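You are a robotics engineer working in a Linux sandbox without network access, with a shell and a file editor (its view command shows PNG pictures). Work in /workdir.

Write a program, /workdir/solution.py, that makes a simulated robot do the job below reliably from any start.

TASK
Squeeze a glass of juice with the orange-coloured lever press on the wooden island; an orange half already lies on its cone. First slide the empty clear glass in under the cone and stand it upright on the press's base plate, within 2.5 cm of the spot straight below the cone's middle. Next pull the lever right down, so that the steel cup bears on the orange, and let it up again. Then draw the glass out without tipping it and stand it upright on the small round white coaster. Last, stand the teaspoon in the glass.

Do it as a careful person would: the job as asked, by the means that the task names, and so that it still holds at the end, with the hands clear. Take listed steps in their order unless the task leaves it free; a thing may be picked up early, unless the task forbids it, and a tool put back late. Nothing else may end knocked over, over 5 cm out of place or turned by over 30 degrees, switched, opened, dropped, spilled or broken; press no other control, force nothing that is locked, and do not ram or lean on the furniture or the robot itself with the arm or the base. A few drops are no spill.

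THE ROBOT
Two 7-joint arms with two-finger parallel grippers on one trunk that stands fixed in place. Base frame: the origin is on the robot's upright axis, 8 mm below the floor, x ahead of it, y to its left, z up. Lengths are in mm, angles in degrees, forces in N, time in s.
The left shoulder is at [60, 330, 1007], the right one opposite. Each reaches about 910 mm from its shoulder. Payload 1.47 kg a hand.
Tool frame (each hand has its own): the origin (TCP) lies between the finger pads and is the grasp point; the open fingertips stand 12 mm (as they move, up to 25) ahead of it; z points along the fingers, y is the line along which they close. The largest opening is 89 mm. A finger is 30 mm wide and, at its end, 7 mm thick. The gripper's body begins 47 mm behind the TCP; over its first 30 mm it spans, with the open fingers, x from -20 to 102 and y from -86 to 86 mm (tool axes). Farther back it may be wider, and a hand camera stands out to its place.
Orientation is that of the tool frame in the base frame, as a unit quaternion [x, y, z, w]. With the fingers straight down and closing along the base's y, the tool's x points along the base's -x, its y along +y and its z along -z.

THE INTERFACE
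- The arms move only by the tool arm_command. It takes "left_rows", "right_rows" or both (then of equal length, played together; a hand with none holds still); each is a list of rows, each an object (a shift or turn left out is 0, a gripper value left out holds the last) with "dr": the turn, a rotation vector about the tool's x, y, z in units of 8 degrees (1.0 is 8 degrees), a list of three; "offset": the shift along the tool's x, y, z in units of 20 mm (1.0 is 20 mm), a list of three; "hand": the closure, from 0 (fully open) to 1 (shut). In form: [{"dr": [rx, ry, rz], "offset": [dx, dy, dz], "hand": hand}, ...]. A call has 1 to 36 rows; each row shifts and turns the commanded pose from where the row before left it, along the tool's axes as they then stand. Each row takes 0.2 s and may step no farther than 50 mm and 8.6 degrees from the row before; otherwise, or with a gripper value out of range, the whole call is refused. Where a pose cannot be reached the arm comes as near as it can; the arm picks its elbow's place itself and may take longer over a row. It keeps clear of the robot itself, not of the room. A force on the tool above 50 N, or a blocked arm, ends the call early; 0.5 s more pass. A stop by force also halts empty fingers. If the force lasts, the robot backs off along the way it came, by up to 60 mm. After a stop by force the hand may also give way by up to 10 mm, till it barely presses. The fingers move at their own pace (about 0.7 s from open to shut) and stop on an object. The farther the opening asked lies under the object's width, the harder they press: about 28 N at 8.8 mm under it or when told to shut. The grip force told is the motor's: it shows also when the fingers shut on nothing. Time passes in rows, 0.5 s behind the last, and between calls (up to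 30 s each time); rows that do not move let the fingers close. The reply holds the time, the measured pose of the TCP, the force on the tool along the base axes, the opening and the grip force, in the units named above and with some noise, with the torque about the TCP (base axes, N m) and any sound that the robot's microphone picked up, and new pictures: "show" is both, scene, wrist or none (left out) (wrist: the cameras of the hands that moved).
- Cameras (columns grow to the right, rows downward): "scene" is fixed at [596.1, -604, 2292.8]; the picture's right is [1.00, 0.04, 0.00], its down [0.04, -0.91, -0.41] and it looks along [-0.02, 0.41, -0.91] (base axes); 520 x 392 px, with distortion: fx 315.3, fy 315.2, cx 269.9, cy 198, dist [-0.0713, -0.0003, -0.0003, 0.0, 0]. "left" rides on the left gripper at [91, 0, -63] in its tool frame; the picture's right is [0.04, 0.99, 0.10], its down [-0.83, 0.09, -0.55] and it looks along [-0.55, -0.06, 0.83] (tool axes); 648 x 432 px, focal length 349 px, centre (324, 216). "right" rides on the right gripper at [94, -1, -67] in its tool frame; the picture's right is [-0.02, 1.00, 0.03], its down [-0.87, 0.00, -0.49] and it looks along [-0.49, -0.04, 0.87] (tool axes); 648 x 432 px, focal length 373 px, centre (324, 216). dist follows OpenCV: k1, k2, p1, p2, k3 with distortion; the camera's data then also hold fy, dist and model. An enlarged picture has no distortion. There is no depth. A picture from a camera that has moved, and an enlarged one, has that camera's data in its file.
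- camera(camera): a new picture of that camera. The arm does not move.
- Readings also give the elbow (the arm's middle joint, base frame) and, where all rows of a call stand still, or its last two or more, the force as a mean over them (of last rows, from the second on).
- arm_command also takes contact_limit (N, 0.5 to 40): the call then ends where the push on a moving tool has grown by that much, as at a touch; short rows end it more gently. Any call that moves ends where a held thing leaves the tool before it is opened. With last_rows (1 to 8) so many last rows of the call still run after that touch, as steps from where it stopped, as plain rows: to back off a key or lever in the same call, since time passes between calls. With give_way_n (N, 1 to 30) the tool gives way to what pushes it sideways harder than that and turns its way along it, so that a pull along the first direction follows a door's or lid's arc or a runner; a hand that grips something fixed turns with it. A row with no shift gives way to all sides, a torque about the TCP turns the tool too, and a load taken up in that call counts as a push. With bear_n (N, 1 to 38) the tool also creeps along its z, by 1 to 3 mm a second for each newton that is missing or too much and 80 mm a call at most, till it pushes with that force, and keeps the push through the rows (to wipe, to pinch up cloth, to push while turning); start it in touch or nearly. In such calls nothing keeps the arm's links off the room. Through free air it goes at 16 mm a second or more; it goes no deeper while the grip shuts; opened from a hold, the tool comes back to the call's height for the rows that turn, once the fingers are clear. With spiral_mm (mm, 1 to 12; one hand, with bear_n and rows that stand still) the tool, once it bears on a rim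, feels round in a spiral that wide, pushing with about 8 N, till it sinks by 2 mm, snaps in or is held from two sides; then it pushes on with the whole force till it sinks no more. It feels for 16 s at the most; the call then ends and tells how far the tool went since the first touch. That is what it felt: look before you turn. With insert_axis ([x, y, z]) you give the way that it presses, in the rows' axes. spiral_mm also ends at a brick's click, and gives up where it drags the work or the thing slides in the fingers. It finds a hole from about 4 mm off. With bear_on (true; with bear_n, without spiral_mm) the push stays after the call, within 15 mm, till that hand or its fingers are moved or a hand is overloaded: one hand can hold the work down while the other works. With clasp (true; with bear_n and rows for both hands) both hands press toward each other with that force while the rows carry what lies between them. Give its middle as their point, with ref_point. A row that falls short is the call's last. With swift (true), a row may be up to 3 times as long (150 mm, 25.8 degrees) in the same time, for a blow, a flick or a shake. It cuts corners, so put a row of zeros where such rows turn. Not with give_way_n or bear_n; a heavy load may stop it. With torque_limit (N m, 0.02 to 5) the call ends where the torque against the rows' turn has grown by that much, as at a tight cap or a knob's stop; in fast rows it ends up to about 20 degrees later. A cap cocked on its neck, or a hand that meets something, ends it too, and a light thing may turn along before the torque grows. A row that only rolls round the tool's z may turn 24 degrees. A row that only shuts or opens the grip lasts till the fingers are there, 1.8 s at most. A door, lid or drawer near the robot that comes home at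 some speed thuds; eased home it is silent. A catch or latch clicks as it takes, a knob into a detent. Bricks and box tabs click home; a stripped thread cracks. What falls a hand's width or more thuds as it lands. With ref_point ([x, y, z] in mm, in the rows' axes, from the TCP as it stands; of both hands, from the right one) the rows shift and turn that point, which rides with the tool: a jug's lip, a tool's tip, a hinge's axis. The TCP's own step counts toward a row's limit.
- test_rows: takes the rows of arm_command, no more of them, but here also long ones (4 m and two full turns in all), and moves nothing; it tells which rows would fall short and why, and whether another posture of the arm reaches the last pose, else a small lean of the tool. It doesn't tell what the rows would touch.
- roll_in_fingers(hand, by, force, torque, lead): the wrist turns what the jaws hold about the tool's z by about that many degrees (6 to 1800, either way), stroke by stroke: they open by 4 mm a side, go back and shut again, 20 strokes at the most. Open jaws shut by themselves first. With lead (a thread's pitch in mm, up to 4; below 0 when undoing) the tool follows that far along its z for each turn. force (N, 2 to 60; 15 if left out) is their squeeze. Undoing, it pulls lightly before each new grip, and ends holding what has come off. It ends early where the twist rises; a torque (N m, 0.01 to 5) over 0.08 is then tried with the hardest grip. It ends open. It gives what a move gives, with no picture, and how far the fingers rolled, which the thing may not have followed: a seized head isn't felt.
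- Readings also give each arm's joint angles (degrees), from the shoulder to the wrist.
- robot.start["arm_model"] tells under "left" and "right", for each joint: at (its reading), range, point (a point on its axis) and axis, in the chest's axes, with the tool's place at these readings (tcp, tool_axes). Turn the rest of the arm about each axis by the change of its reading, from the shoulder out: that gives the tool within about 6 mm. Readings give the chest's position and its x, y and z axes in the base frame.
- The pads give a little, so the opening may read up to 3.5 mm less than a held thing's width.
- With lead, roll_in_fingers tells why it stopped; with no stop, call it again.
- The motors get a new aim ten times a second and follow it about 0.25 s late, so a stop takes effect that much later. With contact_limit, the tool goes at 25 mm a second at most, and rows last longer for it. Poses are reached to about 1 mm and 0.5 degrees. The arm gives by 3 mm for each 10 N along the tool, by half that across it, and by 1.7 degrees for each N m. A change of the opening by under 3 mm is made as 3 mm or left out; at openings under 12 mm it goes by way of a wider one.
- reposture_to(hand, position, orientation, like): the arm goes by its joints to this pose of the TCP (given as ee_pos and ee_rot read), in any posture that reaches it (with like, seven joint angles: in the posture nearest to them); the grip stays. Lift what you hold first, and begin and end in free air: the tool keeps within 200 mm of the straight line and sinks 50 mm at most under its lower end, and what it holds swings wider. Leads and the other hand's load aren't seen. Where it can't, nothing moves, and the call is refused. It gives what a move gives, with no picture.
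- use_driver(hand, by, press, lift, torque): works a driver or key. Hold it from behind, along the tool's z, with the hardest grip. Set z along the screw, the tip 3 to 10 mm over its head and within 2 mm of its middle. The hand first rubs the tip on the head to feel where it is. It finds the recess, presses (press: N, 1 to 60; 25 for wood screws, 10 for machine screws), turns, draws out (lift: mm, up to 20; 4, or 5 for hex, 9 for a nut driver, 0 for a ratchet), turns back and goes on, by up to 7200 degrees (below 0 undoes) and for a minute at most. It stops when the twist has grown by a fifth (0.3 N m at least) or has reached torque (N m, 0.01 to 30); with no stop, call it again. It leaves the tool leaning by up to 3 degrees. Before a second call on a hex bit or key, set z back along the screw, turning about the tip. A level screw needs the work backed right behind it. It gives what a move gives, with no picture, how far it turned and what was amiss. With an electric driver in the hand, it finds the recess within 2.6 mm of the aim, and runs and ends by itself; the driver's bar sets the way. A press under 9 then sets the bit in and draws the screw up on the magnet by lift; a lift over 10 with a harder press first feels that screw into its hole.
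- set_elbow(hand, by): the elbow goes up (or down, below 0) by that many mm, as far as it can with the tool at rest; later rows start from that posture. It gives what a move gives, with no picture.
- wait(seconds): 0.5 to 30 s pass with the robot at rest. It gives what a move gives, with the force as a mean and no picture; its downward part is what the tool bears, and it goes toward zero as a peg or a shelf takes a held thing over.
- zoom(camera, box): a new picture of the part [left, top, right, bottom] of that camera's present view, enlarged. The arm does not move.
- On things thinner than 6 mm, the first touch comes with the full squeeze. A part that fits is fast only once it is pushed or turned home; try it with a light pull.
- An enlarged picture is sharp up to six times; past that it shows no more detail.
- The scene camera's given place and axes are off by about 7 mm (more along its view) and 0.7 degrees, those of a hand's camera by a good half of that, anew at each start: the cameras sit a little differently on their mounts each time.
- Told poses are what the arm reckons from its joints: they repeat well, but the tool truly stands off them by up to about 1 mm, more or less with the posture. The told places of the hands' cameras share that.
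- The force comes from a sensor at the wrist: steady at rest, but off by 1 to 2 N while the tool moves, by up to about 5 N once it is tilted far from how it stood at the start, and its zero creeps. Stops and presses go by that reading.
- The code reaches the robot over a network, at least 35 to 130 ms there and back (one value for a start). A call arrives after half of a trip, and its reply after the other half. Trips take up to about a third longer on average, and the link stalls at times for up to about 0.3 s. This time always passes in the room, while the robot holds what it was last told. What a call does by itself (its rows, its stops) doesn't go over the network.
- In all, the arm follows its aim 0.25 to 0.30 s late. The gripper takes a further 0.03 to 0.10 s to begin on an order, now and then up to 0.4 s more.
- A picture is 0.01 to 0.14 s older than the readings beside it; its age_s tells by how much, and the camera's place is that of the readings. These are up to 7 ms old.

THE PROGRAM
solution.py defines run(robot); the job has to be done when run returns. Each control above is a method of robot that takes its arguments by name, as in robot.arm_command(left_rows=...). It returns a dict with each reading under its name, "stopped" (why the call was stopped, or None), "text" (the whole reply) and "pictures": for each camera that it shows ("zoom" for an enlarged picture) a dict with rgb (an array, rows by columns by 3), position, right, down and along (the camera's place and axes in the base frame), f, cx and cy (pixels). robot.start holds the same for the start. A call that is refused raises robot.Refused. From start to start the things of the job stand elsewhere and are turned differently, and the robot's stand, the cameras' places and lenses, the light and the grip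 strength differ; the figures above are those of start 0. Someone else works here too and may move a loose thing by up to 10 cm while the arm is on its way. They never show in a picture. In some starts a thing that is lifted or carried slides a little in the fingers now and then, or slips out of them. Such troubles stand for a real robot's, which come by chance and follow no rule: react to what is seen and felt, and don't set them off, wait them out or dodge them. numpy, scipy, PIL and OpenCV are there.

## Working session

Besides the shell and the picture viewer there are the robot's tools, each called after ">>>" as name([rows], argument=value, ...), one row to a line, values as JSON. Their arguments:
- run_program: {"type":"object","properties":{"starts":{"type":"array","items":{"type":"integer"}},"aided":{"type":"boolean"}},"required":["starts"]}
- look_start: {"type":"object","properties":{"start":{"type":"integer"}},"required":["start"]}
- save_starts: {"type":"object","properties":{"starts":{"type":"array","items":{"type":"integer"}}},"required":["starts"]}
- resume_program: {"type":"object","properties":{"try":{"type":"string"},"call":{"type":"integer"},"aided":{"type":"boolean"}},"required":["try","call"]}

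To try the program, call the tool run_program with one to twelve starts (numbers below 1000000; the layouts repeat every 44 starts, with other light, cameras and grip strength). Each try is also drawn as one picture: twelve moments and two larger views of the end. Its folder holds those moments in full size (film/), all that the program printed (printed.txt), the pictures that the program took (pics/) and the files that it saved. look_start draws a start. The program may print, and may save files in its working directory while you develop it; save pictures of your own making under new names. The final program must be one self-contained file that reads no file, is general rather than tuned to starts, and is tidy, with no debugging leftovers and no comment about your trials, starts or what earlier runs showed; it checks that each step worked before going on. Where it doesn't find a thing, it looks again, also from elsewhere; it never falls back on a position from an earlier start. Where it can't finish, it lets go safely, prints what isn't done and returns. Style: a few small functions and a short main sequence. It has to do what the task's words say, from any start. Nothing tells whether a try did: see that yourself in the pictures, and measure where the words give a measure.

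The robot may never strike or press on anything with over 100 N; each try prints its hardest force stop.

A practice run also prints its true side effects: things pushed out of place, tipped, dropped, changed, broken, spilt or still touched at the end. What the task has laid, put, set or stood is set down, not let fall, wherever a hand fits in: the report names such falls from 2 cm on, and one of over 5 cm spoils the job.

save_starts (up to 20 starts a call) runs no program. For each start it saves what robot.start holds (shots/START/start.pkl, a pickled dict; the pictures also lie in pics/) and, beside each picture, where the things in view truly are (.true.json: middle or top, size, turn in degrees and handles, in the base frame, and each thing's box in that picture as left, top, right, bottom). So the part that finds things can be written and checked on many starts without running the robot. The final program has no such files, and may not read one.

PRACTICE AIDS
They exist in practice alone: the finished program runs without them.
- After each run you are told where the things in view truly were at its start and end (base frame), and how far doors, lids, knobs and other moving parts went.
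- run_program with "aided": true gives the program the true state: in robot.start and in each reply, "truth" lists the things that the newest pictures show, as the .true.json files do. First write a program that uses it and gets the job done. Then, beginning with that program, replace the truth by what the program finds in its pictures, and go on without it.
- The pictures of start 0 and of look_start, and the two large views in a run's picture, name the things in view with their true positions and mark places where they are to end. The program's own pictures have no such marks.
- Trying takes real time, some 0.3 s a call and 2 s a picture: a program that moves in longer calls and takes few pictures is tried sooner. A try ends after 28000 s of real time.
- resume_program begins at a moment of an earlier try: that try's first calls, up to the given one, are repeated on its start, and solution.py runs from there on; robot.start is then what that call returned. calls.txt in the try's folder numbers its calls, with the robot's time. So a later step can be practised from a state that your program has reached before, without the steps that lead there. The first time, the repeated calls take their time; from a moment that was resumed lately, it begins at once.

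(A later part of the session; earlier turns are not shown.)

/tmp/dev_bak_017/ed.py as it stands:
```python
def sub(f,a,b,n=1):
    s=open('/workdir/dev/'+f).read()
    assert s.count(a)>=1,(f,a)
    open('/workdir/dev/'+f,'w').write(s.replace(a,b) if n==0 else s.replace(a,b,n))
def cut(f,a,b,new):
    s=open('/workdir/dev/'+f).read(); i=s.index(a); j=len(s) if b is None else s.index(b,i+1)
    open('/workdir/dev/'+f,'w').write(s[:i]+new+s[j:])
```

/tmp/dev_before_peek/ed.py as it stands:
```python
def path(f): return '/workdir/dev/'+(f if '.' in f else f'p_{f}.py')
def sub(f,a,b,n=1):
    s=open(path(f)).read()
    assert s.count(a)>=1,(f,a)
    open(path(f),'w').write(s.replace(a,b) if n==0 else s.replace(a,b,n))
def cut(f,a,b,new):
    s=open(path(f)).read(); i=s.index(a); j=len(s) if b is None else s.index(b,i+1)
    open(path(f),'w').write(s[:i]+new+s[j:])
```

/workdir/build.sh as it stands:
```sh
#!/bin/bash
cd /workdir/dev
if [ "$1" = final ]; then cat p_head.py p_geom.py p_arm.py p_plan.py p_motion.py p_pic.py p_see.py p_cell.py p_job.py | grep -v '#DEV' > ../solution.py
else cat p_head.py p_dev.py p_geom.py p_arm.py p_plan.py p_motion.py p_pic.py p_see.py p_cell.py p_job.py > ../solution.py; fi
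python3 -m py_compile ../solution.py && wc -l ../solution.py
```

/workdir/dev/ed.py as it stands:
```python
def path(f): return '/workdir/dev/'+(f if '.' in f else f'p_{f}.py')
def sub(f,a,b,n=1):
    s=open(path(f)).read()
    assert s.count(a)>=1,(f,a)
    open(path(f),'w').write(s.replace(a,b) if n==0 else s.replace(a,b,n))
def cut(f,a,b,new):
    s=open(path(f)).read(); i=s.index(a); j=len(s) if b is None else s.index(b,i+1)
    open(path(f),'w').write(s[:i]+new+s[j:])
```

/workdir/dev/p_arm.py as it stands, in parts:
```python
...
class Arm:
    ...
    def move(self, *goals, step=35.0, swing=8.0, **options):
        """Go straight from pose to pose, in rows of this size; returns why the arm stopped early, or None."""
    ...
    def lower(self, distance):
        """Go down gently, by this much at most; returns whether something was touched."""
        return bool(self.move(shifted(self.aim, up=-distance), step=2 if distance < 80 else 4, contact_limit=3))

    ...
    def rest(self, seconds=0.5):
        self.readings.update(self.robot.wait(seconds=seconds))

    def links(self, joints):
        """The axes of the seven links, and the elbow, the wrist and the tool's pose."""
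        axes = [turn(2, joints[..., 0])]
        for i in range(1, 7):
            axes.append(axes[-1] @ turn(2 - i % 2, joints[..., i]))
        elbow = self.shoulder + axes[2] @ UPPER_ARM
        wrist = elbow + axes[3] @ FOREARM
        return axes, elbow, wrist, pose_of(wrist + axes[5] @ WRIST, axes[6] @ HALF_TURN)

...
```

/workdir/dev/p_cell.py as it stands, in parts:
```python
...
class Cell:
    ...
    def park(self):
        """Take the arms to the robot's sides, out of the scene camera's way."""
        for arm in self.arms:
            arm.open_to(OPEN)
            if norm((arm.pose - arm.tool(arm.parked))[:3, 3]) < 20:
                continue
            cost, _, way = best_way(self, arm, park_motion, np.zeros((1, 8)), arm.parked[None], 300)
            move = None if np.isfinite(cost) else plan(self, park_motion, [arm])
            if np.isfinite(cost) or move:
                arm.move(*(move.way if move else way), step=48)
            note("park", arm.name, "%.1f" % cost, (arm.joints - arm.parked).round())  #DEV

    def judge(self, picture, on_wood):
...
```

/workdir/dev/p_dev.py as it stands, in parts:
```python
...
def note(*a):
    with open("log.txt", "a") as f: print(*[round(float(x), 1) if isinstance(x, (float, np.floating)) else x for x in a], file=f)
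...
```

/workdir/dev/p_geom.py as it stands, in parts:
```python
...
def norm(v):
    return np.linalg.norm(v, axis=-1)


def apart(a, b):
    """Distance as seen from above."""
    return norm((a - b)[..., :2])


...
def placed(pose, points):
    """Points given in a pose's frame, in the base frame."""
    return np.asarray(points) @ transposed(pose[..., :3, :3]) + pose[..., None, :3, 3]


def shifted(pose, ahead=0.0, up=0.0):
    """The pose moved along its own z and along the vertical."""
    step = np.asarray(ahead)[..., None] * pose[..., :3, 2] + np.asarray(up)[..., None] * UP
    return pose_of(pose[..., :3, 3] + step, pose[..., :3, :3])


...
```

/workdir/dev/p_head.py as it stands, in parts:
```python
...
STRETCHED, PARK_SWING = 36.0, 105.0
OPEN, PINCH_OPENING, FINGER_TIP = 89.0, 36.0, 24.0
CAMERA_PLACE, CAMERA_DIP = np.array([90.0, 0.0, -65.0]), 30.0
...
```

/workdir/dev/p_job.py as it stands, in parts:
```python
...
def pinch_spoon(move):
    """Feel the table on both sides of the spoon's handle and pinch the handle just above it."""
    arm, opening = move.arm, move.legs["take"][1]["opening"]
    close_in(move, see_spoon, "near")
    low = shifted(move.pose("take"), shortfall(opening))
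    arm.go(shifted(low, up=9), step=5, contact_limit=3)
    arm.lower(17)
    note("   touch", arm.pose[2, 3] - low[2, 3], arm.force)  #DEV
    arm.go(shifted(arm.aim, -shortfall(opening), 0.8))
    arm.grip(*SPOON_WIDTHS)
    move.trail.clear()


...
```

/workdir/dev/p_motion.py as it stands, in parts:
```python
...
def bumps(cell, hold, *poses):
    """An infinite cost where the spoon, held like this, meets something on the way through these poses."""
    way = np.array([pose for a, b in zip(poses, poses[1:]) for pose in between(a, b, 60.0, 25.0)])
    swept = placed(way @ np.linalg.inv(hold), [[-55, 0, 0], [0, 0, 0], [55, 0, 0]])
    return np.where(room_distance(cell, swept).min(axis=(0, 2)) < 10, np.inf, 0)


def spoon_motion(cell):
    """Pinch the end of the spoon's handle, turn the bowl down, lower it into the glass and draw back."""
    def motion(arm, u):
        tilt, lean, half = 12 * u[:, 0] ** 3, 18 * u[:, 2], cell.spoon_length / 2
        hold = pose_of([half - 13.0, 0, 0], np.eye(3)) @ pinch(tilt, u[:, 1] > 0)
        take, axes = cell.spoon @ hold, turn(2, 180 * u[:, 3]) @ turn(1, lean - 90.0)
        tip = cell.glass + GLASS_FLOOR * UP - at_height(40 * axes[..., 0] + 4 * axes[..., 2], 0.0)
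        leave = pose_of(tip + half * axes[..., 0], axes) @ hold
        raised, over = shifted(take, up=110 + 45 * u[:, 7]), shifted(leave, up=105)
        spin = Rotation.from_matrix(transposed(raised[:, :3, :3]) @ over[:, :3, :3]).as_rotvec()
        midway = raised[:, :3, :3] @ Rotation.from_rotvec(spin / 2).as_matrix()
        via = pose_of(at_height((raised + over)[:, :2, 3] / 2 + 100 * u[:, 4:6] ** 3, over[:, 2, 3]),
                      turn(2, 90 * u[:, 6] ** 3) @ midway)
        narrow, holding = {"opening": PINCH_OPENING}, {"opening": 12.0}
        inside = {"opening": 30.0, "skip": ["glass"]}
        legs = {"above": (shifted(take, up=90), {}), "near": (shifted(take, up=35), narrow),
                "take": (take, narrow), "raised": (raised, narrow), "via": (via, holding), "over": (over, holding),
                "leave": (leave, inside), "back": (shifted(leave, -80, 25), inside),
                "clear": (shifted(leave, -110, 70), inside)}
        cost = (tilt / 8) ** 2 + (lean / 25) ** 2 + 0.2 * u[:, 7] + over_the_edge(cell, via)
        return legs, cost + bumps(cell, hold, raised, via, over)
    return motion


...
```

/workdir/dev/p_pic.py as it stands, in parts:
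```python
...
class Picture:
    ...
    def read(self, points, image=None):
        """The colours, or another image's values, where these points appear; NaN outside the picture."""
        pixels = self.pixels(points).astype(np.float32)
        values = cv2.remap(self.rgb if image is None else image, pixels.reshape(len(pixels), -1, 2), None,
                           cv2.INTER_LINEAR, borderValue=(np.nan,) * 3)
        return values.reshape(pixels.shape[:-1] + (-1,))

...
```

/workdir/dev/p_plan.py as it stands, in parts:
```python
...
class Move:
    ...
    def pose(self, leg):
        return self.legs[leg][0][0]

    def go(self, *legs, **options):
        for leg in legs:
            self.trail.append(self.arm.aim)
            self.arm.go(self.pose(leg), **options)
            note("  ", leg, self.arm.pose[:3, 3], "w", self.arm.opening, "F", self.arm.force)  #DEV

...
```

View /workdir/pics/m.png

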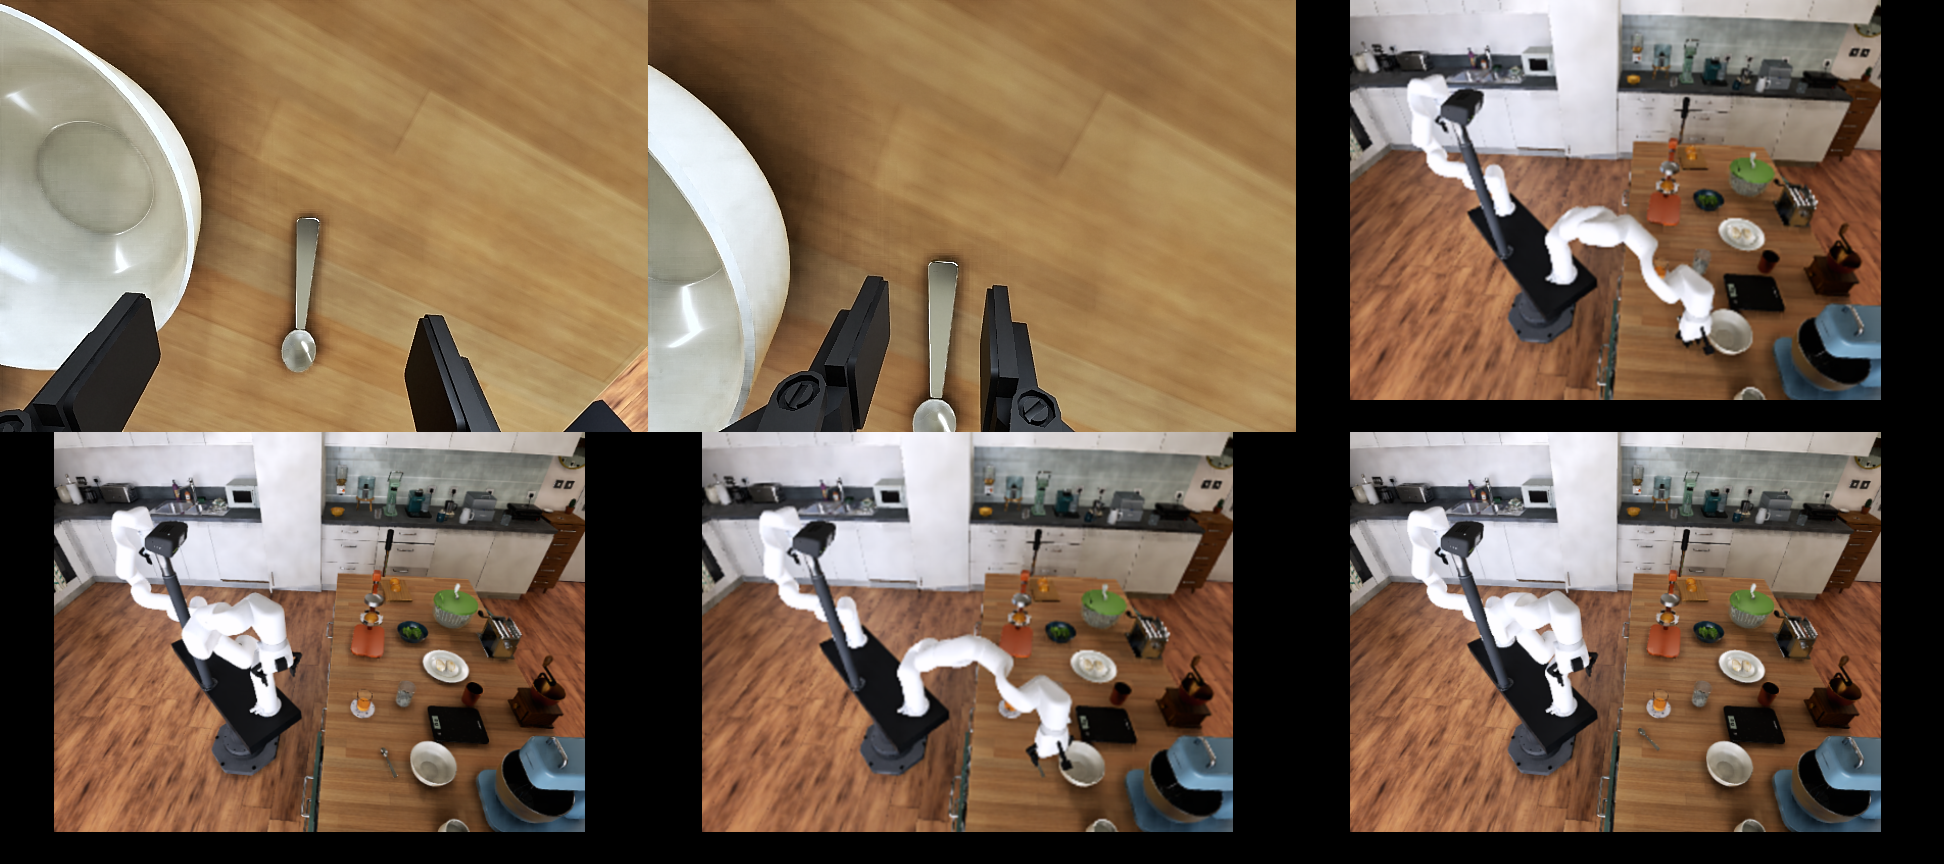

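```bash
cd /workdir && cat > /tmp/p.py <<'E'
exec(open('dev/ed.py').read())
sub('job','''    arm.go(shifted(low, up=9), step=5, contact_limit=3)
    arm.lower(17)
''','''    if not arm.move(shifted(low, up=9), step=5, contact_limit=3):
        arm.lower(17)
    if arm.pose[2, 3] > low[2, 3] + 4:
        move.cell.not_table.append(shifted(arm.pose, HAND_BODY)[:3, 3])
''')
sub('motion','''def spoon_motion(cell):''','''def hindered(cell, pose):
    """An infinite cost where the hand, coming down to this pose, has met something other than the table before."""
    body = shifted(pose, HAND_BODY)[:, :3, 3]
    return sum(np.where(apart(body, place) < 25, np.inf, 0) for place in cell.not_table)


def spoon_motion(cell):''')
sub('motion','return legs, cost + bumps(cell, hold, raised, via, over)','return legs, cost + hindered(cell, take) + bumps(cell, hold, raised, via, over)',0)
sub('head','OPEN, PINCH_OPENING, FINGER_TIP = 89.0, 36.0, 24.0','OPEN, PINCH_OPENING, FINGER_TIP, HAND_BODY = 89.0, 36.0, 24.0, -70.0')
E
python3 /tmp/p.py && ./build.sh && sed -n '/^def rehearse/,$p' dev/p_plan.py; grep -E "camera|table |measured|see coaster|see glass" runs/044_start1008/log.txt | cut -c1-120 | tail -22
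```

```text
1648 ../solution.py
def rehearse(cell, arm, joints, legs, limit=TOO_NEAR):
    """The cost of each variant of a motion, infinite where it fails.

    Each leg is a pair: the poses that the variants go to in a straight line, and the options for risk.
    """
    cost, alive, start = np.zeros(len(joints)), np.arange(len(joints)), arm.tool(joints)
    allowed = np.maximum(risk(cell, arm, joints, **legs[0][1]) + 2, limit)
    for goal, options in legs:
        live, worst = np.arange(len(alive)), np.zeros(len(alive))
        for pose in between(start[alive], goal[alive], 30.0, 8.0):
            moved = arm.stepped(joints, pose[live])
            travel, danger, who = norm(moved - joints), risk(cell, arm, moved, **options), alive[live]
            keep = (travel < 30) & (danger < allowed[who])
            allowed[who] = np.clip(danger + 2, limit, allowed[who])
            cost[who] += np.where(keep, travel / 200, np.inf)
            worst[live] = np.maximum(worst[live], np.minimum(danger, 10))
            joints, live = moved[keep], live[keep]
            if not len(live):
                return cost
        cost[alive] += worst
        alive, start = alive[live], goal
    return cost


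def promising(cell, arm, motion, count):
    """The best of many chance variants of a motion for this arm: their costs, choices and first postures.

    motion(arm, choices) gives the legs by name and a cost of its own for each row of choices between -1 and 1.
    """
    choices = RNG.uniform(-1, 1, (20 * count, 8))
    legs, cost = motion(arm, choices)
    first, options = next(iter(legs.values()))
    which = np.flatnonzero(np.all([arm.spans(poses) for poses, _ in legs.values()], axis=0) & np.isfinite(cost))
    which = np.resize(which, 20 * count * bool(len(which)))
    joints = arm.any_posture(first[which])
    usable = np.flatnonzero(((joints > arm.limits[0]) & (joints < arm.limits[1])).all(axis=1))[:3 * count]
    usable = usable[risk(cell, arm, joints[usable], **options) < TOO_NEAR][:count] if len(usable) else usable
    if not len(usable):
        return np.zeros(0), choices[:0], joints[:0]
    choices, joints = choices[which[usable]], joints[usable]
    legs, cost = motion(arm, choices)
    cost = cost + rehearse(cell, arm, joints, list(legs.values())) + norm(joints - arm.joints) / 200
    best = np.argsort(cost)[:min(20, np.isfinite(cost).sum())]
    return cost[best], choices[best], joints[best]


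def best_way(cell, arm, motion, choices, goals, count):
    """The cheapest of many ways to one of these postures and on through its variant: cost, choices and poses."""
    which = np.resize(np.arange(len(goals)), count)
    start, goals = np.tile(arm.joints, (count, 1)), goals[which]
    detour = RNG.normal(0, 1, (count, 7)) * np.linspace(0, 60, count)[:, None]
    way = [(arm.tool(start + t * (goals - start) + 4 * t * (1 - t) * detour), {"margin": 12.0 * (t < 0.9)})
           for t in np.linspace(0, 1, 9)[1:]]
    legs, cost = motion(arm, choices[which])
    cost = cost + rehearse(cell, arm, start, way + list(legs.values()))
    best = np.argmin(cost)
    return cost[best], choices[which[[best]]], [poses[best] for poses, _ in way]


def plan(cell, motion, arms=None):
    """The best Move that makes a motion, or None."""
    for count in (400, 1500):
        options = [(arm, *promising(cell, arm, motion, count)) for arm in arms or cell.arms]
        found, least = None, np.inf
        for arm, costs, choices, goals in sorted((o for o in options if len(o[1])), key=lambda o: o[1][0]):
            if costs[0] < least:
                cost, choice, way = best_way(cell, arm, motion, choices, goals, count // 2)
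                if cost < least:
                    found, least = Move(cell, arm, motion, choice, way, []), cost
        if found:
            note("plan", motion.__qualname__.split(".")[0], found.arm.name, "%.1f" % least, count, found.choice[0, :6].round(2).tolist())  #DEV
            return found
    note("NOPLAN", motion.__qualname__.split(".")[0])  #DEV
    return None


def begin(cell, motions, purpose):
    """Plan the first of these motions that can be made and take the arm to its beginning."""
    for motion in motions:
        move = plan(cell, motion)
        if move:
            move.arm.go(*move.way, step=48)
            return move
    raise Trouble("no arm can " + purpose)


@dataclass
class Move:
    """A planned motion, with the way to its beginning and the trail of poses that it has passed."""
    cell: object
    arm: Arm
    motion: Callable
    choice: np.ndarray
    way: list
    trail: list

    @property
    def legs(self):
        return self.motion(self.arm, self.choice)[0]

    def pose(self, leg):
        return self.legs[leg][0][0]

    def go(self, *legs, **options):
        for leg in legs:
            self.trail.append(self.arm.aim)
            self.arm.go(self.pose(leg), **options)
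            note("  ", leg, self.arm.pose[:3, 3], "w", self.arm.opening, "F", self.arm.force)  #DEV

    def adjust(self, first, settled=0):
        """Plan anew from this leg on, as things stand now; so many of the first choices can't change any more."""
        changes = np.linspace(0, 1, 200)[:, None] ** 2 * RNG.normal(size=(200, 8))
        changes[:, :settled] = 0
        choices = np.clip(self.choice + changes, -1, 1)
        legs, cost = self.motion(self.arm, choices)
        rest = list(legs.values())[list(legs).index(first):]
        cost = cost + rehearse(self.cell, self.arm, np.tile(self.arm.joints, (200, 1)), rest, 1.15 * TOO_NEAR)
        if not np.isfinite(cost).any():
            raise Trouble("the planned way is no longer open")
        self.choice = choices[[np.argmin(cost + 4 * np.sqrt(norm(changes)))]]
      see coaster scene [ 388.3 -807.   903.4] off [-0.2 -0. ] h 0.0 size 1.015 score 0.80
      > 220.4 ['stopped in row 1 (right hand): the arm was blocked; the commanded pose is now the measured one']
      see glass scene [ 685.9 -407.1  921.4] off [5.6 1.7] h 0.0 size 0.989 score 0.46
      see coaster scene [ 388.3 -807.1  903.4] off [ 0.1 -0.1] h 0.0 size 1.016 score 0.80
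      see coaster scene [ 388.3 -807.1  903.4] off [-0.   0.1] h 0.0 size 1.016 score 0.80
      see coaster hand [ 385.1 -805.5  903.4] off [-3.2  1.7] h 0.0 size 1.016 score 0.79
      see coaster scene [ 388.3 -807.1  903.4] off [-0. -0.] h 0.0 size 1.016 score 0.80
measured coaster [ 385.1 -805.5  903.4] scene error [ 6.6 -4.7  0. ]
      see glass scene [ 685.8 -407.   921.4] off [5.4 1.8] h 0.0 size 0.990 score 0.45
      see coaster scene [ 385.2 -805.6  903.4] off [ 0.1 -0.1] h 0.0 size 1.017 score 0.81
      see glass hand [ 681.  -405.8  921.4] off [0.6 2.9] h 0.0 size 0.995 score 0.48
      see glass hand [ 681.  -404.9  921.4] off [0.  0.9] h 0.0 size 0.988 score 0.51
      see glass hand [ 682.3 -405.3  921.4] off [ 1.3 -0.4] h 0.0 size 0.980 score 0.54
      see coaster scene [ 385.1 -805.5  903.4] off [-0.1  0.1] h 0.0 size 1.017 score 0.81
      see coaster scene [ 285.3 -779.4  903.4] off [-99.8  26.1] h 0.0 size 1.056 score 0.01
      see glass hand [ 394.  -798.3  908.9] off [0.8 3.2] h 0.0 size 1.003 score 0.26
      see glass scene [ 390.7 -801.5  908.9] off [-3.2 -3.2] h 0.0 size 1.030 score 0.61
      see coaster scene [ 385.  -805.6  903.4] off [-0.1 -0.1] h 0.0 size 1.015 score 0.67
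      see glass scene [ 389.4 -801.5  908.9] off [-1.4  0. ] h 0.0 size 1.044 score 0.38
      see glass scene [ 390.6 -801.5  908.9] off [-0.1  0. ] h 0.0 size 1.027 score 0.52
      see glass scene [ 390.7 -801.4  908.9] off [-0.   0.1] h 0.0 size 1.028 score 0.51
      see coaster scene [ 385.2 -805.5  903.4] off [0.2 0.1] h 0.0 size 1.016 score 0.68
```

```bash
cd /workdir && grep -B8 -A3 "blocked" runs/044_start1008/log.txt | cut -c1-140; sed -n '/STEP put_glass_on_coaster/,/STEP put_spoon/p' runs/044_start1008/log.txt | grep -v "see\|low " | cut -c1-140; grep -c "blocked" runs/0{24,27,28,34,44}_*/log.txt | grep -v ":0"; sed -n '/^def glass_motion/,/^def lever_hold/p' dev/p_motion.py
```

```text
   lever 90.7 81.9 push 32.6 [ 2.5 -1.6 33.2] 32.0
   lever 91.3 82.3 push 33.6 [ 1.6 -1.6 34.1] 32.0
   lever 91.9 82.7 push 33.9 [ 1.6 -1.5 34.5] 32.4
   lever 92.5 83.0 push 34.6 [ 1.6 -1.3 35.3] 32.4
   lever 93.1 83.2 push 36.2 [-0.1 -1.9 36.7] 32.8
   lever 93.7 83.8 push 36.5 [-0.2 -1.8 37. ] 32.8
   lever 94.3 84.1 push 37.6 [ 0.  -1.3 38.4] 33.1
   lever 94.9 84.7 push 37.5 [ 0.1 -1.3 38.4] 33.1
      > 220.4 ['stopped in row 1 (right hand): the arm was blocked; the commanded pose is now the measured one']
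   lever 95.5 83.2 push 7.0 [-1.7 -0.9  6.7] 33.5
   up 2.0 [2.4 4.  0.2]
   clear [ 694.4 -333.8 1432.5] w 88.9 F [ 2.9  2.6 -2.3]
STEP put_glass_on_coaster 261.0
plan glass_motion right 3.8 400 [-0.28, -0.38, -0.37, -0.02, -0.02, -0.25]
   near [ 621.2 -350.9  985.4] w 88.9 F [ 1.3  2.2 -2.2]
   close [ 646.2 -369.6  978.3] w 88.9 F [ 1.3  2.  -2.2]
   take [ 686.5 -398.3  976. ] w 88.9 F [ 1.7  2.3 -2.5]
   grip 61.2 28.0 [ 1.3  2.5 -2.4]
   lifted [ 685.4 -398.6  985. ] w 61.2 F [ 1.2  2.6 -4.2]
   out [ 622.8 -351.1  989.1] w 61.2 F [ 1.3  2.3 -4.5]
   via [ 497.4 -570.9  977.7] w 61.2 F [ 1.2  2.  -4.2]
   entry [ 393.5 -797.8  970. ] w 61.2 F [ 1.1  1.4 -3.9]
   entry [ 393.7 -797.5  970.2] w 61.2 F [ 1.1  1.7 -3.6]
   over [ 393.7 -797.5  970.1] w 61.2 F [ 1.1  1.6 -3.8]
      > 323.5 ['stopped in row 6 (right hand): the force on the tool changed by as much as was asked; ']
   down True -2.5 [ 1.4  1.  -2.1]
park right 1.4 [ 53. -24.   4.  -6. -21.  25.  39.]
STEP put_spoon_in_glass 338.8
runs/028_start70/log.txt:1
runs/044_start1008/log.txt:1
def glass_motion(cell, goal):
    """Take the glass from the side, carry it level and low to goal(), set it down and draw back."""
    def grip(foot, heading):
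        return shifted(pose_of(foot + GRIP_HEIGHT * UP, pointing(heading, 3.0)), -GRIP_AHEAD)

    def carried(foot, heading):
        return grip(at_height(foot, cell.table + CARRY_HEIGHT), heading)

    def motion(arm, u):
        source, target = cell.glass, goal()
        first = heading_of(source - arm.shoulder) + 110 * u[:, 0]
        last = heading_of(target - arm.shoulder) + 110 * u[:, 1]
        from_cone, to_cone = apart(source, cell.spot) < 80, apart(target, cell.spot) < 80
        target = target - 5.0 * to_cone * pointing(last, 0.0)[..., 2]
        take, lifted = grip(source, first), carried(source, first)
        leave, over = grip(target, last), carried(target, last)
        out, entry = shifted(lifted, -80.0 * from_cone), shifted(over, -80.0 * to_cone)
        via = carried((out + entry)[:, :2, 3] / 2 + 170 * u[:, 2:4] ** 3, (first + last) / 2 + 30 * u[:, 4] ** 3)
        free, holding = {"skip": ["glass"]}, {"skip": ["glass"], "opening": 64.0, "load": 36.0}
        return {"standoff": (shifted(take, -130, 60), {}), "near": (shifted(take, -80, 5), {}),
                "close": (shifted(take, -48), free), "take": (take, free), "lifted": (lifted, holding),
                "out": (out, holding), "via": (via, holding), "entry": (entry, holding), "over": (over, holding),
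                "leave": (leave, free), "back": (shifted(leave, -75, 3), free),
                "clear": (shifted(leave, -130, 60), free)}, over_the_edge(cell, out, via, entry)
    return motion


def lever_hold(u, angle):
```

```bash
cd /workdir && cat > /tmp/p.py <<'E'
exec(open('dev/ed.py').read())
sub('arm','''    def links(self, joints):''','''    def renew_aim(self):
        """In free air, take the measured pose for the commanded one if a stop under load has put them apart."""
        note("aimgap", self.name, "%.1f" % norm(placed(self.aim - self.pose, 300 * np.eye(3))).max(), (self.aim - self.pose)[:3, 3])  #DEV
        if norm(placed(self.aim - self.pose, 300 * np.eye(3))).max() > 4:
            self.rest()
            self.aim = self.pose

    def links(self, joints):''')
sub('cell','''                arm.move(*(move.way if move else way), step=48)
''','''                arm.move(*(move.way if move else way), step=48)
                arm.renew_aim()
''')
E
python3 /tmp/p.py && ./build.sh
```

```text
1656 ../solution.py
```

>>> run_program(starts=[1075,1008,1088,1027,1010,1009,1012,1070,1017,1052,1096,1035])

```text
start 1075: the program ran to its end; ended at 451 s after 315 calls; force stops 0; side effects: none; picture: runs/045_start1075/film.png
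truly, at the start (base frame, mm): juice glass middle [369.0, -580.0, 948.0], turned 38.0 degrees; citrus press cup stand top [635.0, -460.0, 924.0], turned 127.0 degrees; citrus press lever middle [724.0, -433.0, 1420.0], turned to -0.0 degrees (shut 0.0, open 85.0); coaster middle [304.0, -722.0, 909.0], turned 118.0 degrees; teaspoon middle [194.0, -955.0, 909.0], turned 65.0 degrees; juice glass top [369.0, -580.0, 914.0], turned 38.0 degrees; citrus press cup middle [640.0, -456.0, 1199.0], slid to 0.0 (shut 0.0, open 78.0); orange half middle [635.0, -460.0, 1096.0], turned 57.0 degrees; citrus press middle [651.0, -448.0, 1093.0], turned -53.0 degrees
truly, at the end (base frame, mm): juice glass middle [304.0, -720.0, 954.0], turned -13.0 degrees; citrus press cup stand top [635.0, -460.0, 924.0], turned 127.0 degrees; citrus press lever middle [724.0, -433.0, 1420.0], turned to -0.0 degrees (shut 0.0, open 85.0); coaster middle [304.0, -722.0, 909.0], turned 118.0 degrees; teaspoon middle [299.0, -730.0, 972.0], turned 65.0 degrees; juice glass top [304.0, -720.0, 920.0], turned -13.0 degrees
truly, parts that move: citrus press lever turns from 0 (shut) to 85 (open) degrees: -0 at the start, -0 to 85 on the way, -0 at the end; citrus press cup slides from 0 (shut) to 78 (open) mm: 0 at the start, 0 to 77 on the way, 0 at the end; cutlery drawer slides from 0 (shut) to 360 (open) mm: 0 at the start, 0 to 0 on the way, 0 at the end; utensil drawer slides from 0 (shut) to 360 (open) mm: 0 at the start, 0 to 0 on the way, 0 at the end; kitchen scale tare button slides from 0 (shut) to 2 (open) mm: -0 at the start, -0 to -0 on the way, -0 at the end; wrap drawer slides from 0 (shut) to 360 (open) mm: 71.9 at the start, 71.9 to 71.9 on the way, 71.9 at the end;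 spice drawer slides from 0 (shut) to 360 (open) mm: 0 at the start, 0 to 0 on the way, 0 at the end; mixer whisk turns from 0 (shut) to 180 (open) degrees: -0 at the start, -0 to -0 on the way, -0 at the end
Trouble: the right hand got no proper grip
The job is done.

start 1008: the program ran to its end; ended at 364 s after 276 calls; force stops 0; side effects: none; picture: runs/045_start1008/film.png
truly, at the start (base frame, mm): juice glass middle [582.0, -578.0, 945.0], turned 140.0 degrees; citrus press cup stand top [685.0, -401.0, 921.0], turned 130.0 degrees; citrus press lever middle [772.0, -369.0, 1416.0], turned to -0.0 degrees (shut 0.0, open 85.0); coaster middle [386.0, -806.0, 906.0], turned 10.0 degrees; teaspoon middle [257.0, -730.0, 906.0], turned 36.0 degrees; juice glass top [582.0, -578.0, 911.0], turned 140.0 degrees; citrus press cup middle [690.0, -397.0, 1196.0], slid to 0.0 (shut 0.0, open 78.0); orange half middle [685.0, -401.0, 1093.0], turned 60.0 degrees
truly, at the end (base frame, mm): juice glass middle [390.0, -807.0, 951.0], turned 118.0 degrees; citrus press cup stand top [685.0, -401.0, 921.0], turned 130.0 degrees; citrus press lever middle [772.0, -369.0, 1416.0], turned to -0.0 degrees (shut 0.0, open 85.0); coaster middle [386.0, -806.0, 906.0], turned 10.0 degrees; teaspoon middle [392.0, -819.0, 970.0], turned 96.0 degrees
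truly, parts that move: citrus press lever turns from 0 (shut) to 85 (open) degrees: -0 at the start, -0 to 84.7 on the way, -0 at the end; citrus press cup slides from 0 (shut) to 78 (open) mm: 0 at the start, 0 to 76.7 on the way, 0 at the end; cutlery drawer slides from 0 (shut) to 360 (open) mm: 0 at the start, 0 to 0 on the way, 0 at the end; spice drawer slides from 0 (shut) to 360 (open) mm: 33 at the start, 33 to 33 on the way, 33 at the end; kitchen scale tare button slides from 0 (shut) to 2 (open) mm: -0 at the start, -0 to -0 on the way, -0 at the end; utensil drawer slides from 0 (shut) to 360 (open) mm: 0 at the start, 0 to 0 on the way, 0 at the end
The job is done.

start 1088: the program ran to its end; ended at 472 s after 352 calls; force stops 0; side effects: none; picture: runs/045_start1088/film.png
truly, at the start (base frame, mm): juice glass middle [357.0, -512.0, 947.0], turned 58.0 degrees; citrus press cup stand top [733.0, -391.0, 920.0], turned 117.0 degrees; citrus press lever middle [825.0, -380.0, 1416.0], turned to -0.0 degrees (shut 0.0, open 85.0); coaster middle [509.0, -480.0, 905.0], turned 164.0 degrees; teaspoon middle [381.0, -747.0, 905.0], turned -126.0 degrees; juice glass top [357.0, -512.0, 911.0], turned 58.0 degrees; citrus press cup middle [739.0, -388.0, 1195.0], slid to 0.0 (shut 0.0, open 78.0); orange half middle [733.0, -391.0, 1092.0], turned 47.0 degrees
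truly, at the end (base frame, mm): juice glass middle [510.0, -478.0, 953.0], turned 62.0 degrees; citrus press cup stand top [733.0, -391.0, 920.0], turned 117.0 degrees; citrus press lever middle [825.0, -381.0, 1416.0], turned to -0.0 degrees (shut 0.0, open 85.0); coaster middle [509.0, -480.0, 905.0], turned 164.0 degrees; teaspoon middle [505.0, -497.0, 977.0], turned 81.0 degrees; juice glass top [510.0, -478.0, 917.0], turned 62.0 degrees
truly, parts that move: citrus press lever turns from 0 (shut) to 85 (open) degrees: -0 at the start, -0 to 85 on the way, -0 at the end; citrus press cup slides from 0 (shut) to 78 (open) mm: 0 at the start, 0 to 77 on the way, 0 at the end; cutlery drawer slides from 0 (shut) to 360 (open) mm: 0 at the start, 0 to 0 on the way, 0 at the end; kitchen scale tare button slides from 0 (shut) to 2 (open) mm: -0 at the start, -0 to -0 on the way, -0 at the end; utensil drawer slides from 0 (shut) to 360 (open) mm: 0 at the start, 0 to 0 on the way, 0 at the end; spice drawer slides from 0 (shut) to 360 (open) mm: 36.7 at the start, 36.7 to 36.7 on the way, 36.7 at the end
Trouble: the right arm stopped: stopped in row 6 (right hand): the force on the tool changed by as much as was asked; the commanded pose now lies on the row's line, as far along as the tool got
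The job is done.

start 1027: the program ran to its end; ended at 448 s after 312 calls; force stops 0; side effects: none; picture: runs/045_start1027/film.png
truly, at the start (base frame, mm): juice glass middle [499.0, -665.0, 949.0], turned 47.0 degrees; citrus press cup stand top [652.0, -535.0, 923.0], turned 112.0 degrees; citrus press lever middle [745.0, -532.0, 1418.0], turned to -0.0 degrees (shut 0.0, open 85.0); coaster middle [220.0, -826.0, 907.0], turned 166.0 degrees; teaspoon middle [94.0, -900.0, 908.0], turned 144.0 degrees; juice glass top [499.0, -665.0, 913.0], turned 47.0 degrees; citrus press cup middle [658.0, -533.0, 1197.0], slid to 0.0 (shut 0.0, open 78.0); orange half middle [652.0, -535.0, 1095.0], turned 42.0 degrees
truly, at the end (base frame, mm): juice glass middle [216.0, -827.0, 955.0], turned 13.0 degrees; citrus press cup stand top [652.0, -535.0, 923.0], turned 112.0 degrees; citrus press lever middle [745.0, -532.0, 1418.0], turned to -0.0 degrees (shut 0.0, open 85.0); coaster middle [220.0, -826.0, 907.0], turned 166.0 degrees; teaspoon middle [230.0, -812.0, 979.0], turned -133.0 degrees; juice glass top [216.0, -827.0, 919.0], turned 13.0 degrees
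truly, parts that move: citrus press lever turns from 0 (shut) to 85 (open) degrees: -0 at the start, -0 to 85 on the way, -0 at the end; citrus press cup slides from 0 (shut) to 78 (open) mm: 0 at the start, 0 to 77 on the way, 0 at the end; spice drawer slides from 0 (shut) to 360 (open) mm: 0 at the start, 0 to 0 on the way, 0 at the end; baking drawer slides from 0 (shut) to 360 (open) mm: 71.4 at the start, 71.4 to 71.4 on the way, 71.4 at the end; kitchen scale tare button slides from 0 (shut) to 2 (open) mm: -0 at the start, -0 to -0 on the way, -0 at the end
The job is done.

start 1010: the program ran to its end; ended at 380 s after 274 calls; force stops 0; side effects: none; picture: runs/045_start1010/film.png
truly, at the start (base frame, mm): juice glass middle [397.0, -505.0, 943.0], turned -67.0 degrees; citrus press cup stand top [681.0, -311.0, 918.0], turned 106.0 degrees; citrus press lever middle [773.0, -317.0, 1413.0], turned to -0.0 degrees (shut 0.0, open 85.0); coaster middle [464.0, -738.0, 903.0], turned -5.0 degrees; teaspoon middle [209.0, -698.0, 903.0], turned -41.0 degrees; juice glass top [397.0, -505.0, 908.0], turned -67.0 degrees; citrus press cup middle [687.0, -310.0, 1193.0], slid to 0.0 (shut 0.0, open 78.0); orange half middle [681.0, -311.0, 1090.0], turned 36.0 degrees
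truly, at the end (base frame, mm): juice glass middle [464.0, -739.0, 948.0], turned -89.0 degrees; citrus press cup stand top [681.0, -311.0, 918.0], turned 106.0 degrees; citrus press lever middle [773.0, -317.0, 1413.0], turned to -0.0 degrees (shut 0.0, open 85.0); coaster middle [464.0, -738.0, 903.0], turned -5.0 degrees; teaspoon middle [476.0, -738.0, 967.0], turned -172.0 degrees
truly, parts that move: citrus press lever turns from 0 (shut) to 85 (open) degrees: -0 at the start, -0 to 85 on the way, -0 at the end; citrus press cup slides from 0 (shut) to 78 (open) mm: 0 at the start, 0 to 77 on the way, 0 at the end; spice drawer slides from 0 (shut) to 360 (open) mm: 34.8 at the start, 34.8 to 34.8 on the way, 34.8 at the end; kitchen scale tare button slides from 0 (shut) to 2 (open) mm: -0 at the start, -0 to -0 on the way, -0 at the end; utensil drawer slides from 0 (shut) to 360 (open) mm: 39.5 at the start, 39.5 to 39.5 on the way, 39.5 at the end
The job is done.

start 1009: the program ran to its end; ended at 432 s after 301 calls; force stops 0; side effects: none; picture: runs/045_start1009/film.png
truly, at the start (base frame, mm): juice glass middle [746.0, 453.0, 949.0], turned 109.0 degrees; citrus press cup stand top [503.0, 680.0, 925.0], turned -172.0 degrees; citrus press lever middle [523.0, 770.0, 1420.0], turned to -0.0 degrees (shut 0.0, open 85.0); coaster middle [808.0, 228.0, 910.0], turned -86.0 degrees; teaspoon middle [792.0, 380.0, 910.0], turned -131.0 degrees; juice glass top [746.0, 453.0, 915.0], turned 109.0 degrees; citrus press cup middle [502.0, 686.0, 1200.0], slid to 0.0 (shut 0.0, open 78.0); orange half middle [503.0, 680.0, 1097.0], turned 118.0 degrees
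truly, at the end (base frame, mm): juice glass middle [814.0, 228.0, 955.0], turned 93.0 degrees; citrus press cup stand top [503.0, 680.0, 925.0], turned -172.0 degrees; citrus press lever middle [523.0, 770.0, 1420.0], turned to -0.0 degrees (shut 0.0, open 85.0); coaster middle [808.0, 228.0, 910.0], turned -86.0 degrees; teaspoon middle [821.0, 238.0, 973.0], turned -126.0 degrees; juice glass top [814.0, 228.0, 921.0], turned 93.0 degrees
truly, parts that move: citrus press lever turns from 0 (shut) to 85 (open) degrees: -0 at the start, -0 to 85 on the way, -0 at the end; citrus press cup slides from 0 (shut) to 78 (open) mm: 0 at the start, 0 to 77 on the way, 0 at the end; cutlery drawer slides from 0 (shut) to 360 (open) mm: 0 at the start, 0 to 0 on the way, 0 at the end; spice drawer slides from 0 (shut) to 360 (open) mm: 0 at the start, 0 to 0 on the way, 0 at the end; baking drawer slides from 0 (shut) to 360 (open) mm: 0 at the start, 0 to 0 on the way, 0 at the end; kitchen scale tare button slides from 0 (shut) to 2 (open) mm: -0 at the start, -0 to -0 on the way, -0 at the end; utensil drawer slides from 0 (shut) to 360 (open) mm: 0 at the start, 0 to 0 on the way, 0 at the end
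Trouble: the left arm stopped: stopped in row 12 (left hand): the held thing left the tool; the commanded pose is now the measured one
The job is done.

start 1012: the program ran to its end; ended at 395 s after 298 calls; force stops 0; side effects: none; picture: runs/045_start1012/film.png
truly, at the start (base frame, mm): juice glass middle [665.0, -199.0, 950.0], turned 23.0 degrees; citrus press cup stand top [618.0, 92.0, 926.0], turned 143.0 degrees; citrus press lever middle [696.0, 143.0, 1421.0], turned to -0.0 degrees (shut 0.0, open 85.0); coaster middle [728.0, -521.0, 910.0], turned -15.0 degrees; teaspoon middle [597.0, -607.0, 911.0], turned -90.0 degrees; juice glass top [665.0, -199.0, 916.0], turned 23.0 degrees; citrus press cup middle [622.0, 97.0, 1200.0], slid to 0.0 (shut 0.0, open 78.0); orange half middle [618.0, 92.0, 1098.0], turned 73.0 degrees; citrus press middle [630.0, 109.0, 1095.0], turned -37.0 degrees
truly, at the end (base frame, mm): juice glass middle [734.0, -521.0, 956.0], turned -7.0 degrees; citrus press cup stand top [618.0, 93.0, 926.0], turned 143.0 degrees; citrus press lever middle [696.0, 143.0, 1421.0], turned to -0.0 degrees (shut 0.0, open 85.0); coaster middle [728.0, -521.0, 910.0], turned -15.0 degrees; teaspoon middle [744.0, -515.0, 974.0], turned -148.0 degrees; juice glass top [734.0, -521.0, 922.0], turned -7.0 degrees
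truly, parts that move: citrus press lever turns from 0 (shut) to 85 (open) degrees: -0 at the start, -0 to 85 on the way, -0 at the end; citrus press cup slides from 0 (shut) to 78 (open) mm: 0 at the start, 0 to 77 on the way, 0 at the end; spice drawer slides from 0 (shut) to 360 (open) mm: 26.7 at the start, 26.7 to 26.7 on the way, 26.7 at the end; kitchen scale tare button slides from 0 (shut) to 2 (open) mm: -0 at the start, -0 to -0 on the way, -0 at the end; utensil drawer slides from 0 (shut) to 360 (open) mm: 64.9 at the start, 64.9 to 64.9 on the way, 64.9 at the end
The job is done.

start 1070: the program ran to its end; ended at 356 s after 283 calls; force stops 0; side effects: none; picture: runs/045_start1070/film.png
truly, at the start (base frame, mm): juice glass middle [485.0, -616.0, 952.0], turned 89.0 degrees; citrus press cup stand top [691.0, -336.0, 925.0], turned 103.0 degrees; citrus press lever middle [782.0, -348.0, 1420.0], turned to -0.0 degrees (shut 0.0, open 85.0); coaster middle [409.0, -805.0, 910.0], turned -101.0 degrees; teaspoon middle [278.0, -581.0, 910.0], turned 15.0 degrees; juice glass top [485.0, -616.0, 916.0], turned 89.0 degrees; citrus press cup middle [697.0, -334.0, 1200.0], slid to 0.0 (shut 0.0, open 78.0); orange half middle [691.0, -336.0, 1097.0], turned 33.0 degrees
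truly, at the end (base frame, mm): juice glass middle [409.0, -804.0, 957.0], turned 55.0 degrees; citrus press cup stand top [690.0, -336.0, 925.0], turned 103.0 degrees; citrus press lever middle [782.0, -348.0, 1420.0], turned to -0.0 degrees (shut 0.0, open 85.0); coaster middle [409.0, -805.0, 910.0], turned -101.0 degrees; teaspoon middle [409.0, -817.0, 976.0], turned 93.0 degrees
truly, parts that move: citrus press lever turns from 0 (shut) to 85 (open) degrees: -0 at the start, -0 to 85 on the way, -0 at the end; citrus press cup slides from 0 (shut) to 78 (open) mm: 0 at the start, 0 to 77 on the way, 0 at the end; cutlery drawer slides from 0 (shut) to 360 (open) mm: 0 at the start, 0 to 0 on the way, 0 at the end; spice drawer slides from 0 (shut) to 360 (open) mm: 0 at the start, 0 to 0 on the way, 0 at the end; baking drawer slides from 0 (shut) to 360 (open) mm: 59.3 at the start, 59.3 to 59.3 on the way, 59.3 at the end; utensil drawer slides from 0 (shut) to 360 (open) mm: 44.3 at the start, 44.3 to 44.3 on the way, 44.3 at the end; kitchen scale tare button slides from 0 (shut) to 2 (open) mm: -0 at the start, -0 to -0 on the way, -0 at the end
The job is done.

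start 1017: the program ran to its end; ended at 396 s after 288 calls; force stops 0; side effects: none; picture: runs/045_start1017/film.png
truly, at the start (base frame, mm): juice glass middle [373.0, -460.0, 942.0], turned -131.0 degrees; citrus press cup stand top [650.0, -248.0, 918.0], turned 108.0 degrees; citrus press lever middle [743.0, -252.0, 1414.0], turned to -0.0 degrees (shut 0.0, open 85.0); coaster middle [306.0, -579.0, 903.0], turned -129.0 degrees; teaspoon middle [383.0, -719.0, 903.0], turned -4.0 degrees; citrus press cup middle [656.0, -246.0, 1193.0], slid to 0.0 (shut 0.0, open 78.0); orange half middle [650.0, -248.0, 1090.0], turned 38.0 degrees; rice beaker middle [544.0, -559.0, 951.0], turned 67.0 degrees; citrus press middle [669.0, -242.0, 1088.0], turned -72.0 degrees
truly, at the end (base frame, mm): juice glass middle [304.0, -581.0, 948.0], turned -178.0 degrees; citrus press cup stand top [650.0, -248.0, 918.0], turned 108.0 degrees; citrus press lever middle [743.0, -252.0, 1414.0], turned to -0.0 degrees (shut 0.0, open 85.0); coaster middle [306.0, -579.0, 903.0], turned -129.0 degrees; teaspoon middle [299.0, -592.0, 966.0], turned 66.0 degrees; juice glass top [304.0, -581.0, 915.0], turned -178.0 degrees
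truly, parts that move: citrus press lever turns from 0 (shut) to 85 (open) degrees: -0 at the start, -0 to 84.6 on the way, -0 at the end; citrus press cup slides from 0 (shut) to 78 (open) mm: 0 at the start, 0 to 76.6 on the way, 0 at the end; cutlery drawer slides from 0 (shut) to 360 (open) mm: 0 at the start, 0 to 0 on the way, 0 at the end; kitchen scale tare button slides from 0 (shut) to 2 (open) mm: -0 at the start, -0 to -0 on the way, -0 at the end; spice drawer slides from 0 (shut) to 360 (open) mm: 0 at the start, 0 to 0 on the way, 0 at the end; utensil drawer slides from 0 (shut) to 360 (open) mm: 66.3 at the start, 66.3 to 66.3 on the way, 66.3 at the end
The job is done.

start 1052: the program ran to its end; ended at 329 s after 253 calls; force stops 0; side effects: none; picture: runs/045_start1052/film.png
truly, at the start (base frame, mm): juice glass middle [582.0, -578.0, 945.0], turned 140.0 degrees; citrus press cup stand top [685.0, -401.0, 921.0], turned 130.0 degrees; citrus press lever middle [772.0, -369.0, 1416.0], turned to -0.0 degrees (shut 0.0, open 85.0); coaster middle [386.0, -806.0, 906.0], turned 10.0 degrees; teaspoon middle [257.0, -730.0, 906.0], turned 36.0 degrees; juice glass top [582.0, -578.0, 911.0], turned 140.0 degrees; citrus press cup middle [690.0, -397.0, 1196.0], slid to 0.0 (shut 0.0, open 78.0); orange half middle [685.0, -401.0, 1093.0], turned 60.0 degrees
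truly, at the end (base frame, mm): juice glass middle [682.0, -407.0, 963.0], turned 151.0 degrees; citrus press lever middle [772.0, -369.0, 1416.0], turned to -0.0 degrees (shut 0.0, open 85.0); coaster middle [386.0, -806.0, 906.0], turned 10.0 degrees; teaspoon middle [257.0, -730.0, 906.0], turned 36.0 degrees; juice glass top [682.0, -407.0, 929.0], turned 151.0 degrees
truly, parts that move: citrus press lever turns from 0 (shut) to 85 (open) degrees: -0 at the start, -0 to 84.9 on the way, -0 at the end; citrus press cup slides from 0 (shut) to 78 (open) mm: 0 at the start, 0 to 76.9 on the way, 0 at the end; spice drawer slides from 0 (shut) to 360 (open) mm: 33 at the start, 33 to 33 on the way, 33 at the end; kitchen scale tare button slides from 0 (shut) to 2 (open) mm: -0 at the start, -0 to -0 on the way, -0 at the end; utensil drawer slides from 0 (shut) to 360 (open) mm: 0 at the start, 0 to 0 on the way, 0 at the end
Trouble: no arm can carry the glass
Trouble: no arm can carry the glass
Trouble: no arm can carry the glass
Trouble: no arm can carry the glass
Trouble: no arm can carry the glass
Trouble: no arm can carry the glass
Not done: standing the glass on the coaster, standing the spoon in the glass

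start 1096: the program ran to its end; ended at 379 s after 269 calls; force stops 0; side effects: none; picture: runs/045_start1096/film.png
truly, at the start (base frame, mm): juice glass middle [582.0, -578.0, 945.0], turned 140.0 degrees; citrus press cup stand top [685.0, -401.0, 921.0], turned 130.0 degrees; citrus press lever middle [772.0, -369.0, 1416.0], turned to -0.0 degrees (shut 0.0, open 85.0); coaster middle [386.0, -806.0, 906.0], turned 10.0 degrees; teaspoon middle [257.0, -730.0, 906.0], turned 36.0 degrees; juice glass top [582.0, -578.0, 911.0], turned 140.0 degrees; citrus press cup middle [690.0, -397.0, 1196.0], slid to 0.0 (shut 0.0, open 78.0); orange half middle [685.0, -401.0, 1093.0], turned 60.0 degrees
truly, at the end (base frame, mm): juice glass middle [388.0, -807.0, 951.0], turned 121.0 degrees; citrus press cup stand top [685.0, -401.0, 921.0], turned 130.0 degrees; citrus press lever middle [772.0, -369.0, 1416.0], turned to -0.0 degrees (shut 0.0, open 85.0); coaster middle [386.0, -806.0, 906.0], turned 10.0 degrees; teaspoon middle [385.0, -818.0, 970.0], turned 70.0 degrees
truly, parts that move: citrus press lever turns from 0 (shut) to 85 (open) degrees: -0 at the start, -0 to 84.3 on the way, -0 at the end; citrus press cup slides from 0 (shut) to 78 (open) mm: 0 at the start, 0 to 76.4 on the way, 0 at the end; cutlery drawer slides from 0 (shut) to 360 (open) mm: 0 at the start, 0 to 0 on the way, 0 at the end; spice drawer slides from 0 (shut) to 360 (open) mm: 33 at the start, 33 to 33 on the way, 33 at the end; kitchen scale tare button slides from 0 (shut) to 2 (open) mm: -0 at the start, -0 to -0 on the way, -0 at the end; utensil drawer slides from 0 (shut) to 360 (open) mm: 0 at the start, 0 to 0 on the way, 0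 at the end; wrap drawer slides from 0 (shut) to 360 (open) mm: 0 at the start, 0 to 0 on the way, 0 at the end
The job is done.

start 1035: the program ran to its end; ended at 379 s after 275 calls; force stops 0; side effects: none; picture: runs/045_start1035/film.png
truly, at the start (base frame, mm): juice glass middle [420.0, -481.0, 940.0], turned -157.0 degrees; citrus press cup stand top [649.0, -306.0, 915.0], turned 103.0 degrees; citrus press lever middle [741.0, -318.0, 1411.0], turned to -0.0 degrees (shut 0.0, open 85.0); coaster middle [467.0, -823.0, 900.0], turned 86.0 degrees; teaspoon middle [251.0, -678.0, 900.0], turned -168.0 degrees; citrus press cup middle [655.0, -305.0, 1190.0], slid to 0.0 (shut 0.0, open 78.0); orange half middle [649.0, -306.0, 1087.0], turned 33.0 degrees; citrus press middle [669.0, -302.0, 1085.0], turned -77.0 degrees
truly, at the end (base frame, mm): juice glass middle [467.0, -822.0, 945.0], turned 150.0 degrees; citrus press cup stand top [649.0, -306.0, 915.0], turned 103.0 degrees; citrus press lever middle [741.0, -318.0, 1411.0], turned to -0.0 degrees (shut 0.0, open 85.0); coaster middle [467.0, -823.0, 900.0], turned 86.0 degrees; teaspoon middle [477.0, -827.0, 963.0], turned 150.0 degrees
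truly, parts that move: citrus press lever turns from 0 (shut) to 85 (open) degrees: -0 at the start, -0 to 85 on the way, -0 at the end; citrus press cup slides from 0 (shut) to 78 (open) mm: 0 at the start, 0 to 77 on the way, 0 at the end; cutlery drawer slides from 0 (shut) to 360 (open) mm: 0 at the start, 0 to 0 on the way, 0 at the end; utensil drawer slides from 0 (shut) to 360 (open) mm: 0 at the start, 0 to 0 on the way, 0 at the end; spice drawer slides from 0 (shut) to 360 (open) mm: 0 at the start, 0 to 0 on the way, 0 at the end; wrap drawer slides from 0 (shut) to 360 (open) mm: 0 at the start, 0 to 0 on the way, 0 at the end; kitchen scale tare button slides from 0 (shut) to 2 (open) mm: -0 at the start, -0 to -0 on the way, -0 at the end
The job is done.
```

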